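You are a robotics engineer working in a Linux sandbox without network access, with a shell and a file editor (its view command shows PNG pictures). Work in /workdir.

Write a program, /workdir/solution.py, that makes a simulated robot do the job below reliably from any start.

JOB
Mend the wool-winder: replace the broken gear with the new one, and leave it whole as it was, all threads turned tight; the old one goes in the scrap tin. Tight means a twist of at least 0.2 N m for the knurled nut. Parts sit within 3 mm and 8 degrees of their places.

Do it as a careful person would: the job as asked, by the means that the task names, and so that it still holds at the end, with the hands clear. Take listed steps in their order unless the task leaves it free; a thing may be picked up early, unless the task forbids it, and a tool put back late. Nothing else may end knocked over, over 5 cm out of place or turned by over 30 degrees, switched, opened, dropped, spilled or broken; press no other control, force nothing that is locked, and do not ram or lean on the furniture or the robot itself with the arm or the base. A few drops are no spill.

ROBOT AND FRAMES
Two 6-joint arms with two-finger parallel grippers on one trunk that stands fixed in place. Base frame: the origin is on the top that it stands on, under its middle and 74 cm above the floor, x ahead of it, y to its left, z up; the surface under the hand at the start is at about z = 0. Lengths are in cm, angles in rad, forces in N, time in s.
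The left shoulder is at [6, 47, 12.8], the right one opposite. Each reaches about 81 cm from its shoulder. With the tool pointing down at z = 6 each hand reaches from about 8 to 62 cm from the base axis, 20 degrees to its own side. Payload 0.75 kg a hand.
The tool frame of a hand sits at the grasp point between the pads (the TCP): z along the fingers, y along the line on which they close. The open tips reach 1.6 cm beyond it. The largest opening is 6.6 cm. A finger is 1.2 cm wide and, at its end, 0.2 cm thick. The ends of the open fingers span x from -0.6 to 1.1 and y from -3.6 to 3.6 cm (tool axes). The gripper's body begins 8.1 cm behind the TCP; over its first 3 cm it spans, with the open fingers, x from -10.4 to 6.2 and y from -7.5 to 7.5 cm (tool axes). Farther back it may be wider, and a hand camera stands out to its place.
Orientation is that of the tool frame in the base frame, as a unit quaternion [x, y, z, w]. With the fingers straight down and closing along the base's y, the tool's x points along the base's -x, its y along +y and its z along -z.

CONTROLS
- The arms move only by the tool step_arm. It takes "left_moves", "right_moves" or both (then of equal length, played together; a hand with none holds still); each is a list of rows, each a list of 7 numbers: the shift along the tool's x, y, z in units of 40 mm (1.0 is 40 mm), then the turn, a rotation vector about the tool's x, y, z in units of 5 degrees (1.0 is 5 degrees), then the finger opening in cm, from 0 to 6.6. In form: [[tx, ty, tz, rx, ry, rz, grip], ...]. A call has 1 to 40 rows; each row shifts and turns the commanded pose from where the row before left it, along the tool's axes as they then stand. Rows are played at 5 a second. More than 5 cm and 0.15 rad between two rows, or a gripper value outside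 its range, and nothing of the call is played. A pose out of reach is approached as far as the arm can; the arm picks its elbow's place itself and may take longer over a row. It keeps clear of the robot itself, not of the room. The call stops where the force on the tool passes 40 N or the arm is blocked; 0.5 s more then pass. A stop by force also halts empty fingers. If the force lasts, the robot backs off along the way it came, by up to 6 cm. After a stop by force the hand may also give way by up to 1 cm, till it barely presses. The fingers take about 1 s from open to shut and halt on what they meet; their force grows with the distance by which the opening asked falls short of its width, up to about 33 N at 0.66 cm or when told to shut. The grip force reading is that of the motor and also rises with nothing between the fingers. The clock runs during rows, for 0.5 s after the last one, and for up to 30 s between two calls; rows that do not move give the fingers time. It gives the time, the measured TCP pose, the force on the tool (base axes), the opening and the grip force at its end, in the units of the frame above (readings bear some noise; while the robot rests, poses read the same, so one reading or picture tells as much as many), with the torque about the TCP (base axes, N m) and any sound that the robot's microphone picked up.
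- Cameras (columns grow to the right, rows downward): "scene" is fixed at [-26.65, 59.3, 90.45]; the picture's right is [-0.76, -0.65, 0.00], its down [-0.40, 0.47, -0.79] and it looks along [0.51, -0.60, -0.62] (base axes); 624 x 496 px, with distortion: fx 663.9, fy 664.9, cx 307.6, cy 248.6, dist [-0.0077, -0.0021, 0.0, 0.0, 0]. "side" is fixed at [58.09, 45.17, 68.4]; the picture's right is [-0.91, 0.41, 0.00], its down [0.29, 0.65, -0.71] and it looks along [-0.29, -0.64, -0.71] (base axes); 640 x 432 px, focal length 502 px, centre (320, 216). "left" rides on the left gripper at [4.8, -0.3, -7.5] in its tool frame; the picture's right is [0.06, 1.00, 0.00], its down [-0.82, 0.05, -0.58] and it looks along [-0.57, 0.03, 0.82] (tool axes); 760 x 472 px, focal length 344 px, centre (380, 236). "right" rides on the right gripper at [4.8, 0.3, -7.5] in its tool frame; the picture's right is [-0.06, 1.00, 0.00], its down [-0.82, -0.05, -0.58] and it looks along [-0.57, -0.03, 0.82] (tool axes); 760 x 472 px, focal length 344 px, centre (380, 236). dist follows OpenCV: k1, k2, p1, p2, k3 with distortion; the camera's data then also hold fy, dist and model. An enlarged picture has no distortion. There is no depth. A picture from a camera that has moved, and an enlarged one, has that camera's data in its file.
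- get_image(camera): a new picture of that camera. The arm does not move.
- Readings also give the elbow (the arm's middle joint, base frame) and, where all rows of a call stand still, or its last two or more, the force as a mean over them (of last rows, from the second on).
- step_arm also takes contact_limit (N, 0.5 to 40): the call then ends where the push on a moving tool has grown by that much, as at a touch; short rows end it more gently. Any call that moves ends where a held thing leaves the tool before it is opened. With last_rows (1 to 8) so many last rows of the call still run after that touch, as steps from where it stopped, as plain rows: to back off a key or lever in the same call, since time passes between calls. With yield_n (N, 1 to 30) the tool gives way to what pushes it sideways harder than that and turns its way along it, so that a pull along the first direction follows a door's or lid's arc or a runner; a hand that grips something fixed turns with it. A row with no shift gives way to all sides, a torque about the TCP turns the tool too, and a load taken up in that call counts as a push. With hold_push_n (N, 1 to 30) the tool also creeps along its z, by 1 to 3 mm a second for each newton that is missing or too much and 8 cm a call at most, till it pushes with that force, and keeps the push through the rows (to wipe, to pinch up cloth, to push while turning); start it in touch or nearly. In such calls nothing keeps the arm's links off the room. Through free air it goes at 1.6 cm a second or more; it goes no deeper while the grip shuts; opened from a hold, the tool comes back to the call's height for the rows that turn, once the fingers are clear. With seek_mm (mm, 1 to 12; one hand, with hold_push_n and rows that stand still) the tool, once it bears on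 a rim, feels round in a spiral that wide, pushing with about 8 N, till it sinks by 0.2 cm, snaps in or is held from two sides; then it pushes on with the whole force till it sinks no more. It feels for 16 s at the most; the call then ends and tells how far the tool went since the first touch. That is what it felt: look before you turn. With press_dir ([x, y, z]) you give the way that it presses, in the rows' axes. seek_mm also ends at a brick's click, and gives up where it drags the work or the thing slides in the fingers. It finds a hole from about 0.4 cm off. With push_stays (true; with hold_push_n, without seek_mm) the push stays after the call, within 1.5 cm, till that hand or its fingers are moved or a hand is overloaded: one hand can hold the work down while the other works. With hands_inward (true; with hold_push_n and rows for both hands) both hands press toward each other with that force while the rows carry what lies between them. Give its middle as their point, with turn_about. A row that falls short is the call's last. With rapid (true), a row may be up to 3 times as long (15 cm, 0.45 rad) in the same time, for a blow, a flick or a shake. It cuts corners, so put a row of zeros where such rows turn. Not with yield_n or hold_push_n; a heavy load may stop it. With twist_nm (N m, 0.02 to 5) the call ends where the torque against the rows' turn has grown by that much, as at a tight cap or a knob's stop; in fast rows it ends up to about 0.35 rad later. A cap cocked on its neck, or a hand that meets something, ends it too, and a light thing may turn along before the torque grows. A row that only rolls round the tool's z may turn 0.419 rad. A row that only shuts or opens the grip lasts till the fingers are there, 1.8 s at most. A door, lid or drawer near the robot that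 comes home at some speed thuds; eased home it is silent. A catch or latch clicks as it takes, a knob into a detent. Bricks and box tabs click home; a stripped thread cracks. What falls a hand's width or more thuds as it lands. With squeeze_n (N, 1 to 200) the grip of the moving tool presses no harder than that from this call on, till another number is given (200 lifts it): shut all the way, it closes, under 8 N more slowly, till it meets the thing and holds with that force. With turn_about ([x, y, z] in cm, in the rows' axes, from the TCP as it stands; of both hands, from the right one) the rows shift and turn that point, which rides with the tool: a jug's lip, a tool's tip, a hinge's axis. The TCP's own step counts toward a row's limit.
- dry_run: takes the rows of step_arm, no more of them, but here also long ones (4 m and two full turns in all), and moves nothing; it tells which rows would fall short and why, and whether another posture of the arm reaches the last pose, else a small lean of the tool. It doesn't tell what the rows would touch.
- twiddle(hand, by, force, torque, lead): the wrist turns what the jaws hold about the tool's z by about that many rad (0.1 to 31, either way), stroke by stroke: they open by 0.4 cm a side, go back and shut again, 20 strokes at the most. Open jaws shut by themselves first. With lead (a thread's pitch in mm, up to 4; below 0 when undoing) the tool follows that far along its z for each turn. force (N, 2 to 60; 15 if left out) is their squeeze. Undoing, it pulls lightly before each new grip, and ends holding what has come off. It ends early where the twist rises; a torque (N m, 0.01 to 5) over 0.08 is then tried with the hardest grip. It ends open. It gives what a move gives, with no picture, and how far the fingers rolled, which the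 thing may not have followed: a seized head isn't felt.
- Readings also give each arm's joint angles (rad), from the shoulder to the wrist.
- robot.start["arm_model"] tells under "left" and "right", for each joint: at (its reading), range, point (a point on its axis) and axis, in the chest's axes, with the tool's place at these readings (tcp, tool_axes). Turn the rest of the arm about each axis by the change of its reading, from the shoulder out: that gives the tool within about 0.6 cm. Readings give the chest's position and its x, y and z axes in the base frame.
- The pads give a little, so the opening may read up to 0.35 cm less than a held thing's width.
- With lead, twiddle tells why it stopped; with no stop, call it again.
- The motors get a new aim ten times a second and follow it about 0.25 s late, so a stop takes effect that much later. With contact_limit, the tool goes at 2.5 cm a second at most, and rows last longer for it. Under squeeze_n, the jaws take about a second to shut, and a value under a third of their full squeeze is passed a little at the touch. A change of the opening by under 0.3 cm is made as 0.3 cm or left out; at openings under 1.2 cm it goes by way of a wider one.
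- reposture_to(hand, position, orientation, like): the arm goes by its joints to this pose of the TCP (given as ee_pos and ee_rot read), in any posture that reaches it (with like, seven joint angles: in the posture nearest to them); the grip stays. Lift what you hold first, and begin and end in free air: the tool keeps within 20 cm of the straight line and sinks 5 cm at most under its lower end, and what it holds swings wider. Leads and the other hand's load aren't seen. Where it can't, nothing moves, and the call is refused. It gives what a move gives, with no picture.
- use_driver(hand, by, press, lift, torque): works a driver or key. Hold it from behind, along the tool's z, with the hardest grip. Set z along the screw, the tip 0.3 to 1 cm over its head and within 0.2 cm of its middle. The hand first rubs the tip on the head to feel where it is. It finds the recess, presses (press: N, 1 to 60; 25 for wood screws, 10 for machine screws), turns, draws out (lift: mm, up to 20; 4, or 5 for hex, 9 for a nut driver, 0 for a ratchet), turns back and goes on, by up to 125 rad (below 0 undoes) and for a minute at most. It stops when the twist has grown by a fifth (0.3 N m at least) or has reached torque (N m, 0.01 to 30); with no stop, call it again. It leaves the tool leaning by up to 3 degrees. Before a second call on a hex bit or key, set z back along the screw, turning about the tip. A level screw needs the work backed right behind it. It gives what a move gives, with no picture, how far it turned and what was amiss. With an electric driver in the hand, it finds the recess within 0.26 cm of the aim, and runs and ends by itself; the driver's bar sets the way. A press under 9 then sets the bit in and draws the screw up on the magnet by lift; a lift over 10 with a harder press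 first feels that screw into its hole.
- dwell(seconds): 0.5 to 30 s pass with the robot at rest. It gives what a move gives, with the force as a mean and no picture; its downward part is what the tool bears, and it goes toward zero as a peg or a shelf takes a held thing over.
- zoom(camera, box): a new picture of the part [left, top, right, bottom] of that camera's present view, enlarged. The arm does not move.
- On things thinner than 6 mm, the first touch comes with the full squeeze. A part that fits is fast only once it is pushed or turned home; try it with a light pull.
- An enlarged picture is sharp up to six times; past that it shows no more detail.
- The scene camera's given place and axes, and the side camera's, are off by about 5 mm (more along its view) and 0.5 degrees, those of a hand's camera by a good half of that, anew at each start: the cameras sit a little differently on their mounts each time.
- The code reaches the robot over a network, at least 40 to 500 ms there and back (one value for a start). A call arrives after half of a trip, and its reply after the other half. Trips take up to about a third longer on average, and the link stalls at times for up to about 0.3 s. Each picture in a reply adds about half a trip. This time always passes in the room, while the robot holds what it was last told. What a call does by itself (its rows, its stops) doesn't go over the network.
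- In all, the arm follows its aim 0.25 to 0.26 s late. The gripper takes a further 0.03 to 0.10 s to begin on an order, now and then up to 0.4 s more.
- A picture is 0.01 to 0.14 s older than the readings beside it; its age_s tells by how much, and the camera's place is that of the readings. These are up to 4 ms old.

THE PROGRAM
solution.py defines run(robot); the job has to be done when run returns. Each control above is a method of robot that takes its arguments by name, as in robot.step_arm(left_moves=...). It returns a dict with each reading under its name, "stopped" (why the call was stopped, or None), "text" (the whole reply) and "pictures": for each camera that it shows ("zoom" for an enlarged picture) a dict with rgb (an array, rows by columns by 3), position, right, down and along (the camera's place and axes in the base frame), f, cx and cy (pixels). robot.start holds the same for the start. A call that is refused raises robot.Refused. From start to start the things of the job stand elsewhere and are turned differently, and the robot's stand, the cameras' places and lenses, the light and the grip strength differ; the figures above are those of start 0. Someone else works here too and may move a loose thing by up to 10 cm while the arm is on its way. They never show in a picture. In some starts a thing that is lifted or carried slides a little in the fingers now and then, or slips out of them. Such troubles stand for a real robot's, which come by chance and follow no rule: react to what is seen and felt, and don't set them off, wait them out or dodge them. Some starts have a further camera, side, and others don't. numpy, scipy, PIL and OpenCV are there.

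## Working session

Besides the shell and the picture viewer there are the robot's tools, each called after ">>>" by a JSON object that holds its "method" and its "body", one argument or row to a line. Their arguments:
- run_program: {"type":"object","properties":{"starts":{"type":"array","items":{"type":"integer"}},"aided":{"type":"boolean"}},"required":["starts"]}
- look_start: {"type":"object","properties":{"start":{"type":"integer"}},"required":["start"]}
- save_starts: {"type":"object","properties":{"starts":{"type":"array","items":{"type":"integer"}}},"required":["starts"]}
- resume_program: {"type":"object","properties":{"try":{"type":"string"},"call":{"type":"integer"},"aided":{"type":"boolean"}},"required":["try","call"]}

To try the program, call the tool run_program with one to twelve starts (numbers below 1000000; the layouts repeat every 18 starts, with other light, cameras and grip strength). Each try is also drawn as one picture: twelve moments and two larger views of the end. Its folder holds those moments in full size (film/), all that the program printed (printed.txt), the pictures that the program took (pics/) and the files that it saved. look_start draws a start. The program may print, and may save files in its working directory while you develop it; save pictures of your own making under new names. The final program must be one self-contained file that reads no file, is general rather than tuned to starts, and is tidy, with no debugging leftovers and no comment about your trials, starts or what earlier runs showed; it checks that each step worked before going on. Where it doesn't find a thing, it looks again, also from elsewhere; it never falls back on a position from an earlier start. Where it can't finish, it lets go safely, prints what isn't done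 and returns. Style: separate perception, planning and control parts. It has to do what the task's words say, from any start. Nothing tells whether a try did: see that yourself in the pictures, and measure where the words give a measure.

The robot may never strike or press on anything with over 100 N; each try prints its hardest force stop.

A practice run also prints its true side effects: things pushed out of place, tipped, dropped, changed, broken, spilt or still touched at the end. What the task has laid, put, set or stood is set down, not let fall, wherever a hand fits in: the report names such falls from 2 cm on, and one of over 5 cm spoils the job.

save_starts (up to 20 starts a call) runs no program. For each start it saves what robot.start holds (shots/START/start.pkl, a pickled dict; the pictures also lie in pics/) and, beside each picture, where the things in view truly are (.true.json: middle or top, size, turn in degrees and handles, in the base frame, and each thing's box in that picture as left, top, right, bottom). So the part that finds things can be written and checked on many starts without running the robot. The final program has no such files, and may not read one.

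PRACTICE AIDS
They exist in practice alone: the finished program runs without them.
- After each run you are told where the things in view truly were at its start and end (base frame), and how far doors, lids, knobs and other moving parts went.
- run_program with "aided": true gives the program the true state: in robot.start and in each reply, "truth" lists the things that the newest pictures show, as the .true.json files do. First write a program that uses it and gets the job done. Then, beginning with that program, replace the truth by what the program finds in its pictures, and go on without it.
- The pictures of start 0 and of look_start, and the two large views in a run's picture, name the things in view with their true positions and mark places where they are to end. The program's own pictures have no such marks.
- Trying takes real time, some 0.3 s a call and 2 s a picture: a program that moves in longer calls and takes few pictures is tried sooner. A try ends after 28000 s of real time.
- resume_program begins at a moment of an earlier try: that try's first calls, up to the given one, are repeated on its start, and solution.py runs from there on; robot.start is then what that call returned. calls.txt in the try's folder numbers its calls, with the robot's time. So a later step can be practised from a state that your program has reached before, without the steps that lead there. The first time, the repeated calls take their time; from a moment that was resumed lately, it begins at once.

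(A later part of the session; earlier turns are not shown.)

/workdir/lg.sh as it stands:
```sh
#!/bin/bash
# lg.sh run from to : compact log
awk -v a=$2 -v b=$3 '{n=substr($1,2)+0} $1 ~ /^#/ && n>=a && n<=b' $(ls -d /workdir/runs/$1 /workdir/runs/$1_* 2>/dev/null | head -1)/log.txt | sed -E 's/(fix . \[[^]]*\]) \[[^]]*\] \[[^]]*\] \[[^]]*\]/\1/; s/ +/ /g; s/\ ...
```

```bash
cd /workdir && ls && wc -l src/*.py dev/*.py && cat dev/t.py && cat build.sh
```

```text
__pycache__
build.sh
cal.json
cal.py
cal2.py
dbg.py
dev
ed.py
ed1.py
ed2.py
ed3.py
ed4.py
ed5.py
ed6.py
lg.sh
mont.py
old
pics
q.py
runs
shots
solution.py
src
src_bak_021
src_bak_027
start0
sub.py
t1.py
t2.py
t3.py
t3a.txt
t3b.txt
t4.py
t5.py
t6.py
t7.py
v
   252 src/a_geom.py
   136 src/b_model.py
   283 src/c_view.py
    52 src/d_fingers.py
   331 src/e_bench.py
   133 src/g_chain.py
   431 src/h_plan.py
   261 src/i_arm.py
   285 src/j_skills.py
   137 src/z_job.py
    24 dev/e1.py
   121 dev/e2.py
    12 dev/e3.py
    19 dev/e4.py
    92 dev/ex.py
   177 dev/hooks.py
     1 dev/t.py
  2747 total
def run(robot): drop_drive(Job(robot),list(TRUE),count=2)
#!/bin/bash
cd /workdir
if [ -n "$1" ]; then cat src/[a-z]_*.py dev/hooks.py "$1" > solution.py; else cat src/[a-z]_*.py > solution.py; fi
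python3 -m py_compile solution.py
```

```bash
cd /workdir && ./lg.sh 029_start0 0 220 170 | head -260
```

```text
#1 mount left True [1.00/152 1.00/152 1.00/152] [-0.13 0.1 -0.06]
#2 travel l [30. 40. 23.] top 23.9 miss [0.18 -0.13 0.42] t 3.7
#3 mount right True [1.00/152 1.00/152 1.00/152] [0.1 0.15 -0.08]
#4 travel r [30. -40. 23.] top 28.8 miss [0.23 0.1 0.35] t 7.5
#5 survey [34.01 -11.04 -0. ] -90.07273825797093 gear [31.58 -31.64 0.91]
#6 travel l [32.85 -3.83 18. ] top 23.4 miss [-0.09 0.09 0.92] t 18.0
#7 fix l [0.94/729 0.93/572 0.95/157] base [34.01 -11.04] -90.1 
#8 travel l [30. 40. 23.] top 23.0 miss [0.09 -0.05 0.38] t 22.9
#9 travel r [32.6 -8.1 18. ] top 23.3 miss [0.03 -0.27 0.69] t 26.1
#10 fix r [0.94/613 0.97/482 0.87/142] 
#10 hunt
#11 travel r [29.92 -32.64 15.71] top 19.1 miss [0.08 0.28 0.39] t 29.9
#12 locate new gear 0.85 [0.93/81] [31.81 -31.7 1.09] est-true [-0.08 -0.07 0.2 ] true_in_W [20.74 -2.1 1.5 ] yaw 3/60 tilt 0/0
#12 tumbled new gear 0.89 [31.81 -31.7 1.16] est-true [-0.08 -0.08 0.27] true_in_W [20.74 -2.1 1.5 ] yaw 23/60 tilt 1/0 cpu 9
#13 travel r [31.23 -32.04 10.69] top 16.1 miss [0. 0.16 1.1 ] t 33.1
#14 locate new gear 0.84 [0.92/80] [31.86 -31.74 1.07] est-true [-0.04 -0.02 0.18] true_in_W [20.74 -2.1 1.5 ] yaw 3/60 tilt 0/0
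#14 tumbled new gear 0.89 [31.84 -31.73 1.12] est-true [-0.04 -0.04 0.22] true_in_W [20.74 -2.1 1.5 ] yaw -22/60 tilt 1/0 cpu 9
#14 FOUND new gear board [31.86 -31.74 1.07] lean 0
#14 == checkpoint ready time 33.1 cpu 10 mem 169
#14 STEP ('cone', 'board')
#14 take cone from seat right pitch 0 -> board [41.24 -33.93 0.78] 
#15 travel r [34.01 -13.94 16.87] top 16.9 miss [0.08 -0.18 0.61] t 39.3
#16 fix r [0.96/793 0.97/679 0.88/115] 
#16 on_seat cone True [1.00/172] h -0.02 est-true [-0.02 0.04 -0.03] true_in_W [3.2 -0.04 11.2 ] yaw -0/0 tilt 0/0
#19 settle 3 [-0. 0.06 -0.01] 0.3deg
#20 fix r [0.96/788 0.97/676 0.88/113] 
#20 on_seat cone True [1.00/172] h -0.02 est-true [-0.02 0.04 -0.03] true_in_W [3.2 -0.04 11.2 ] yaw -0/0 tilt 0/0
#26 slide r -3.91 True 6 moved [0.13 0.15 -4.05] push 2 F [-2.9 -4.4 -0.7] gap 5.4
#27 fix r [0.95/585 0.97/547 0.68/34] 
#27 on_seat cone True [1.00/172] h -0.01 est-true [-0.02 0.04 -0.03] true_in_W [3.2 -0.04 11.2 ] yaw 0/0 tilt 0/0
#28 settle 1 [0.01 -0.01 0.06] 0.4deg
#29 grip 0.0 3.55 12.7 [2.9 3.9 0.6]
#34 slide r 3.59 True 5 moved [0.62 0.53 3.88] push 0 F [-4.5 -5.4 -6.5] gap 3.55
#35 load [1.00/126] hold [0.28 -0.02 5.27] d [-0.01 -0.02 0.02] gap 3.55
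#35 put cone board
#38 DROP cone row 5 from [37.14 -21.3 13.13] [([46.1, -19.4, 2.7], array([7.37, 12.05, 2.7 ]), 95)]
#38 TROUBLE in travel dropped on purpose []
#38 RECOVER () {'set_down': False}
#38 == checkpoint recover time 67.2 cpu 12 mem 169
#38 hunt
#39 travel r [35.68 -22.49 15.71] top 18.4 miss [0.07 -0.01 -0.17] t 69.5
#40 fix r [0.97/483 0.99/398 0.89/87] 
#40 locate cone 0.19 [0.83/217 0.00/0 0.20/41 0.19/ [47.56 -17.9 0.83] est-true [-0.53 1.51 1.62] true_in_W [7.37 12.05 2.7 ] yaw -32/3 tilt 0/95
#40 tumbled cone 0.93 [49.37 -18.18 3.08] est-true [0.11 -0.14 0.29] true_in_W [7.37 12.05 2.7 ] yaw -85/3 tilt 92/95 cpu 17
#41 travel r [45.09 -19.11 11.98] top 15.5 miss [-0.12 -0.17 0.59] t 77.3
#42 locate cone 0.18 [0.67/133 0.93/87 0.16/27 0.15 [46.32 -18.86 0.85] est-true [0.43 0.28 1.64] true_in_W [7.37 12.05 2.7 ] yaw -85/3 tilt 0/95
#42 tumbled cone 0.97 [49.53 -18.19 3.09] est-true [0.07 0.03 0.12] true_in_W [7.37 12.05 2.7 ] yaw -92/3 tilt 95/95 cpu 19
#42 FOUND cone astray [49.53 -18.19 3.09] lean 95
#42 take cone from astray right pitch 70 -> board [42.12 -36.61 1.39] ODD w3.7 aside 0.0 pick -26 put +53 tilt 17
#43 travel r [44.63 -19.21 10.25] top 12.6 miss [0.11 0.05 -0.49] t 88.5
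#44 locate cone 0.87 [0.93/115] [49.56 -18.29 3. ] est-true [0.17 0.05 0.12] true_in_W [7.37 12.05 2.7 ] yaw -92/3 tilt 93/95
#45 settle 1 [-0.01 0.02 -0.01] 0.1deg
#46 locate cone 0.73 [0.72/123 0.31/63 0.58/89 0.57 [49.68 -18.32 3. ] est-true [0.2 0.17 0.1 ] true_in_W [7.37 12.05 2.7 ] yaw -92/3 tilt 93/95
#51 slide r -3.92 True 5 moved [1.58 0.56 -3.51] push 0 F [-7.4 -4.9 2.3] gap 4.9
#52 locate cone 0.65 [0.69/119 0.35/72 0.39/51 0.05 [49.73 -18.35 3.01] est-true [0.22 0.23 0.1 ] true_in_W [7.37 12.05 2.7 ] yaw -92/3 tilt 94/95
#53 grip 0.0 3.75 13.0 [-6.6 -5.1 2.7]
#58 slide r 1.57 True 5 moved [-0.12 -0.11 1.75] push 2 F [1.9 2.5 -6.2] gap 3.75
#59 load [0.72/106 0.99/146] hold [-2.47 0.02 2.12] d [0.27 0. -0.12] gap 3.75
#59 put cone board
#60 travel r [42.36 -36.81 7.56] top 9.8 miss [-0.1 0.09 0.59] t 111.1
#61 load [0.72/106 1.00/148] hold [-2.46 0.02 2.14] d [0.27 -0. -0.11] gap 3.75
#62 settle 1 [-0.07 -0.07 0.12] 0.1deg
#68 slide r -2.38 False 6 moved [-0.04 -0.02 -1.29] push 4 F [-3.3 -3. 12.1] gap 3.75
#68 release
#70 grip 5.0 4.95 0.0 [-7.9 -0.1 -0.4]
#72 slide r 3.58 True 2 moved [2.28 -2.01 1.96] push 0 F [-12.2 0.3 1. ] gap 4.95
#72 hunt
#73 travel r [39.58 -36.45 15.71] top 15.7 miss [0.33 0.04 -0.05] t 127.8
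#74 locate cone 0.96 [0.96/99 0.89/8 1.00/172] [41.53 -35.9 0.98] est-true [-0.08 -0.03 0.08] true_in_W [24.96 7.59 4.4 ] yaw -132/0 tilt 0/0
#75 travel r [40.22 -36.33 13.47] top 15.7 miss [0.16 -0. 1.1 ] t 129.7
#76 locate cone 0.96 [1.00/172] [41.55 -35.94 1.01] est-true [-0.05 -0.02 0.11] true_in_W [24.96 7.59 4.4 ] yaw -132/0 tilt 0/0
#76 FOUND cone board [41.55 -35.94 1.01] lean 0
#76 == checkpoint ('cone', 'board') time 129.7 cpu 27 mem 169
#76 STEP ('guide', 'holder')
#76 take guide from seat right pitch 0 -> holder [45.58 -27.3 1.21] 
#77 travel r [33.99 -23.06 13.79] top 14.8 miss [0.14 0.03 0.99] t 133.6
#78 fix r [0.94/822 0.96/636 0.86/183] 
#78 on_seat guide True [0.98/62] h 0.02 est-true [0.01 -0.04 0.02] true_in_W [12.3 0.04 7.3 ] yaw 0/0 tilt 0/0
#79 settle 1 [-0.03 -0.01 0.03] 0.5deg
#80 fix r [0.93/782 0.96/603 0.88/183] 
#80 on_seat guide True [1.00/63] h 0.03 est-true [0.02 -0.05 0.03] true_in_W [12.3 0.04 7.3 ] yaw 0/0 tilt 0/0
#83 slide r -2.03 True 3 moved [-0.01 0. -2.13] push 0 F [-4.9 -2.6 -0.8] gap 3.45
#84 fix r [0.93/695 0.95/547 0.87/150] 
#84 on_seat guide True [0.97/63] h 0.03 est-true [0.02 -0.05 0.04] true_in_W [12.3 0.04 7.3 ] yaw 0/0 tilt 0/0
#85 grip 0.0 1.65 32.6 [-0.4 0.8 2.7]
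#89 slide r 2.61 True 4 moved [0.17 0.17 2.72] push 0 F [0.5 1.2 -6.4] gap 1.65
#90 load [0.82/37 0.86/38 0.98/46] hold [0.29 0.01 8.58] d [0.06 0.04 -0.02] gap 1.65
#90 put guide holder
#93 DROP guide row 5 from [40.95 -25.77 5.98] [([40.4, -20.9, 1.8], array([8.98, 6.38, 1.8 ]), 89)]
#93 TROUBLE in travel dropped on purpose []
#93 RECOVER () {'set_down': False}
#93 == checkpoint recover time 151.8 cpu 28 mem 169
#93 hunt
#94 travel r [39.28 -26.82 15.71] top 15.7 miss [0.27 0.22 -0.35] t 153.7
#95 fix r [0.95/343 0.94/214 0.97/129] 
#95 locate guide 0.25 [1.00/156 0.00/0 0.32/28 0.30/ [39.89 -23.27 0.9 ] est-true [3.24 -0.48 3.41] true_in_W [8.98 6.38 1.8 ] yaw -43/82 tilt 0/89
#95 tumbled guide 0.71 [39.89 -23.95 0.55] est-true [0.54 -0.39 1.41] true_in_W [8.98 6.38 1.8 ] yaw 173/82 tilt 52/89 cpu 33
#96 travel r [39.16 -21.21 12.2 ] top 15.3 miss [-0.22 -0.23 0.59] t 160.3
#97 fix r [0.98/342 0.99/270 0.93/71] 
#97 locate guide 0.19 [0.81/146 0.98/153 0.15/10 0.2 [39.68 -18.99 0.92] est-true [-1.04 -0.69 3.43] true_in_W [8.98 6.38 1.8 ] yaw 173/82 tilt 0/89
#97 tumbled guide 0.65 [39.8 -24.21 1.01] est-true [-0.05 0.04 -0.33] true_in_W [8.98 6.38 1.8 ] yaw 172/82 tilt 84/89 cpu 35
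#97 FOUND guide astray [39.8 -24.21 1.01] lean 84
#97 take guide from astray right pitch 100 -> astray [32.19 -39.58 1.33] ODD w1.6 aside 0.0 pick -34 put -16 tilt 84
#98 travel r [42.51 -17.38 8.49] top 12.8 miss [0.01 -0.04 0.65] t 180.9
#99 locate guide 0.76 [0.85/68] [39.67 -24.21 1.33] est-true [-0.05 -0.01 -0.12] true_in_W [8.98 6.38 1.8 ] yaw 171/82 tilt 85/89
#100 settle 1 [-0.07 0.03 0.05] 0.7deg
#101 locate guide 0.86 [0.94/83] [39.7 -24.19 1.32] est-true [-0.07 0.02 -0.16] true_in_W [8.98 6.38 1.8 ] yaw 171/82 tilt 86/89
#107 slide r -2.15 False 6 moved [-0.82 0.68 -1.51] push 4 F [-4.8 -7. 9.1] gap 2.83
#108 locate guide 0.77 [0.85/73] [39.72 -24.23 1.34] est-true [-0.03 -0.03 -0.17] true_in_W [8.98 6.48 1.8 ] yaw 171/83 tilt 86/89
#112 settle 4 [-0.13 -0.02 -0.31] 0.5deg
#113 grip 0.0 1.65 33.3 [-6.7 -3.9 5.9]
#116 push r 6 [0.06 0.13 0.35] [-1.1 -0.6 -5.3]
#117 push r 5 [-0.05 -0.02 0.05] [-0.3 -0.9 -7. ]
#118 push r 7 [0.12 0.09 0.57] [14.1 6.9 -2.6]
#120 slide r 1.90 True 7 moved [0.32 0.23 1.82] push 1 F [-7.8 -3.5 -2.5] gap 1.65
#121 load [0.84/58 0.94/63] hold [7.94 0.07 -0.57] d [0. -0. -0.] gap 1.65
#121 put guide astray
#122 travel r [24.67 -38.06 5.5 ] top 9.3 miss [0.11 0.36 0.28] t 210.3
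#123 load [0.82/54 0.75/50 0.49/33 0.75/51 0.64/44 0.35/23 0.86/62] hold [7.98 -0.01 -0.41] d [0.04 -0.09 0.15] gap 1.65
#124 settle 1 [-0.11 -0.08 -0.03] 0.3deg
#130 slide r -2.54 False 6 moved [-0.13 0.05 -1.88] push 4 F [-3.7 -2.3 23.1] gap 1.65
#130 release
#132 grip 2.95 2.95 0.0 [0.5 -1.1 -0.6]
#133 slide r 2.27 True 1 moved [1.01 -0.15 2.07] push 0 F [-1.4 0. -7.3] gap 2.95
#133 hunt
#134 travel r [26.22 -39.29 15.71] top 15.7 miss [-0.06 -0.08 -0.09] t 229.6
#135 locate guide 0.24 [0.99/145 0.18/13 0.33/23 0.21 [23.99 -38.54 0.9 ] est-true [-0.12 -4.02 3.51] true_in_W [27.62 -5.96 1.7 ] yaw -132/168 tilt 0/89
#135 tumbled guide 0.78 [32.23 -39.29 1.13] est-true [-0.25 0.01 -0.56] true_in_W [27.62 -5.96 1.7 ] yaw -102/168 tilt 90/89 cpu 55
#136 travel r [27.53 -38.6 10.13] top 15.6 miss [0.04 -0.08 0.92] t 235.6
#137 locate guide 0.17 [0.96/110 0.15/11 0.13/11 0.23 [30.49 -38.86 0.94] est-true [0.2 2.47 3.55] true_in_W [27.62 -5.96 1.7 ] yaw -102/168 tilt 0/89
#137 tumbled guide 0.69 [32.18 -39.4 1.28] est-true [-0.15 -0.03 -0.35] true_in_W [27.62 -5.96 1.7 ] yaw -102/168 tilt 89/89 cpu 56
#137 FOUND guide astray [32.18 -39.4 1.28] lean 89
#137 take guide from astray right pitch 100 -> astray [27.86 -42.89 1.58] ODD w0.8 aside 0.0 pick +11 put +11 tilt 89
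#138 travel r [29.02 -38.73 5.75] top 11.0 miss [-0.2 0.03 0.52] t 256.1
#139 locate guide 0.70 [0.76/103] [32.14 -39.48 1.52] est-true [-0.08 -0.07 -0.03] true_in_W [27.62 -5.96 1.7 ] yaw -102/168 tilt 88/89
#143 settle 4 [-0.01 0.07 -0.1 ] 0.4deg
#144 locate guide 0.71 [0.77/98] [32.13 -39.5 1.55] est-true [-0.07 -0.07 -0. ] true_in_W [27.62 -5.96 1.7 ] yaw -102/168 tilt 88/89
#147 slide r -2.51 True 3 moved [-0.42 0.24 -2.39] push 0 F [2.2 -1.2 11.1] gap 1.9
#148 locate guide 0.70 [0.70/87 0.75/109 0.18/21 0.23 [32.15 -39.45 1.52] est-true [-0.07 -0.07 0.01] true_in_W [27.62 -5.96 1.7 ] yaw -102/168 tilt 88/89
#150 settle 2 [-0.06 -0.08 -0.08] 0.1deg
#151 grip 0.0 0.68 32.9 [-3.5 -2.8 19.6]
#153 slide r 1.61 True 2 moved [0.34 0.09 1.56] push 0 F [-3.1 -0.6 -5.4] gap 0.68
#154 load [0.80/65 0.80/65 0.85/66 0.74/68 0.74/66 0.64/49 0.48/53] hold [-3.7 -0. 0.23] d [0.06 -0.01 -0.04] gap 0.68
#154 put guide astray
#155 travel r [26.72 -39.48 4.5 ] top 4.5 miss [0.12 0.16 0.34] t 277.2
#156 load [0.84/68] hold [-3.71 -0.01 0.24] d [0.05 -0.01 -0.03] gap 0.68
#157 settle 1 [0.03 -0.02 0.18] 0.7deg
#163 slide r -2.31 False 6 moved [-0.02 0.04 -1.11] push 4 F [-5.6 -4.3 23.3] gap 0.68
#163 release
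#165 grip 2.05 2.08 0.1 [-0.5 0.6 -2.9]
#167 slide r 2.47 True 2 moved [0.32 -0.39 2.54] push 0 F [2.5 0.8 -6.4] gap 2.08
#167 hunt
#168 travel r [24.67 -39.47 15.71] top 15.7 miss [-0.03 -0.06 0.03] t 293.9
#169 locate guide 0.19 [0.98/144 0.16/12 0.21/16 0.17 [18.8 -29.36 0.9 ] est-true [-9.52 -7.72 3.5 ] true_in_W [27.85 -7.46 1.7 ] yaw -161/108 tilt 0/89
#169 tumbled guide 0.87 [27.69 -42.76 1.31] est-true [-0.17 -0.24 -0.01] true_in_W [27.85 -7.46 1.7 ] yaw -167/108 tilt 85/89 cpu 79
#170 travel r [25.65 -38.97 10.67] top 15.7 miss [0.19 -0.1 1.14] t 300.4
#171 locate guide 0.12 [0.96/141 0.08/6 0.16/13 0.15/ [24.78 -36.21 0.89] est-true [-2.67 -1.74 3.51] true_in_W [27.85 -7.46 1.7 ] yaw -167/108 tilt 0/89
#171 tumbled guide 0.88 [27.73 -42.83 1.5 ] est-true [-0.12 -0.15 0.01] true_in_W [27.85 -7.46 1.7 ] yaw -170/108 tilt 87/89 cpu 80
#171 FOUND guide astray [27.73 -42.83 1.5 ] lean 87
#171 take guide from astray right pitch 50 -> holder [45.31 -27.55 1.21] ODD w1.6 aside 0.0 pick -38 put +50 tilt 0
#172 travel r [24.97 -33.64 6.61] top 11.8 miss [0.04 -0.17 0.47] t 309.5
#173 locate guide 0.74 [0.82/73] [27.71 -42.99 1.43] est-true [0.03 -0.15 0.02] true_in_W [27.85 -7.46 1.7 ] yaw -170/108 tilt 86/89
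#174 settle 1 [-0.14 0.04 0.03] 0.8deg
#175 locate guide 0.85 [0.95/69] [27.68 -42.92 1.53] est-true [-0.04 -0.16 0.06] true_in_W [27.85 -7.46 1.7 ] yaw -170/108 tilt 87/89
#177 settle 2 [0.02 0.03 -0.04] 0.7deg
#178 locate guide 0.78 [0.88/63] [27.77 -42.89 1.57] est-true [-0.07 -0.1 0.09] true_in_W [27.85 -7.46 1.7 ] yaw -170/108 tilt 87/89
#181 slide r -2.26 True 3 moved [0.37 -1.33 -1.86] push 0 F [2. 2.2 0.9] gap 2.85
#182 locate guide 0.79 [0.89/59] [27.81 -43.02 1.7 ] est-true [0.06 -0.07 0.1 ] true_in_W [27.85 -7.46 1.7 ] yaw -170/108 tilt 89/89
#184 settle 2 [0.07 0.03 -0.03] 0.3deg
#185 grip 0.0 1.62 32.8 [-0.5 -0.5 0.6]
#188 slide r 1.61 True 3 moved [0.21 0.33 1.67] push 0 F [-0.1 1.7 -6.8] gap 1.62
#189 load [0.95/36] hold [-5.7 0.04 6.03] d [-0.04 0.05 -0.08] gap 1.62
#189 put guide holder
#190 travel r [45.91 -28.46 13.64] top 17.1 miss [-0.15 -0.02 0.48] t 331.8
#191 load [0.95/36] hold [-5.68 0.02 6.02] d [-0.01 0.02 -0.1 ] gap 1.65
#191 locate holder 0.87 [0.97/68] [45.47 -27.41 0.95] 
#192 settle 1 [-0.01 -0.01 0.1 ] 0.6deg
#193 load [1.00/38] hold [-5.68 0.01 6.02] d [-0.01 0.01 -0.1 ] gap 1.65
#193 locate holder 0.87 [0.98/60] [45.48 -27.44 1.07] 
#199 settle 6 [0. 0. -0.02] 0.6deg
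#200 load [1.00/38] hold [-5.67 0.02 6.01] d [-0. 0.02 -0.11] gap 1.65
#200 locate holder 0.85 [0.97/58] [45.5 -27.45 1.13] 
#202 slide r -0.73 True 2 moved [0.01 0.04 -0.69] push 0 F [-11.1 -2.1 0.9] gap 1.65
#203 load [1.00/38] hold [-5.68 0. 6.02] d [-0.01 0.01 -0.09] gap 1.65
#203 locate holder 0.85 [0.98/53] [45.5 -27.45 1.16] 
#211 slide r -2.29 False 8 moved [-0.02 0.05 -1.36] push 4 F [7.1 -2.1 11.8] gap 1.65
#212 load [1.00/40] hold [-5.73 0.01 5.91] d [-0.06 0.01 -0.21] gap 1.65
#212 locate holder 0.84 [0.98/47] [45.53 -27.46 1.18] 
#212 release
#214 grip 2.95 2.95 0.1 [-3.3 0. -2.7]
#216 slide r 2.46 True 2 moved [0.95 -1.61 1.53] push 0 F [-7.6 0.1 0.5] gap 2.95
#216 hunt
#217 travel r [43.84 -28.26 15.71] top 15.7 miss [0.28 0. -0.47] t 363.1
#218 locate guide 0.86 [0.74/116 1.00/141 0.98/56] [45.5 -27.32 1.12] est-true [-0.13 -0.01 -0.17] true_in_W [16.38 11.52 5.6 ] yaw -161/91 tilt 0/0
#218 tumbled guide 0.94 [45.4 -27.35 1.5 ] est-true [-0.07 -0.13 0.21] true_in_W [16.38 11.52 5.6 ] yaw -161/91 tilt 0/0 cpu 90
#219 travel r [43.86 -28.13 14.8 ] top 15.2 miss [0.21 -0.13 -0.39] t 370.0
#220 locate guide 0.88 [0.74/116 1.00/140 0.99/68] [45.5 -27.31 1.12] est-true [-0.13 -0.01 -0.16] true_in_W [16.38 11.52 5.6 ] yaw -161/91 tilt 0/0
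#220 tumbled guide 0.93 [45.39 -27.35 1.42] est-true [-0.08 -0.12 0.13] true_in_W [16.38 11.52 5.6 ] yaw 90/91 tilt 0/0 cpu 91
#220 FOUND guide holder [45.39 -27.35 1.42] lean 0
#220 == checkpoint ('guide', 'holder') time 370.0 cpu 91 mem 169
```

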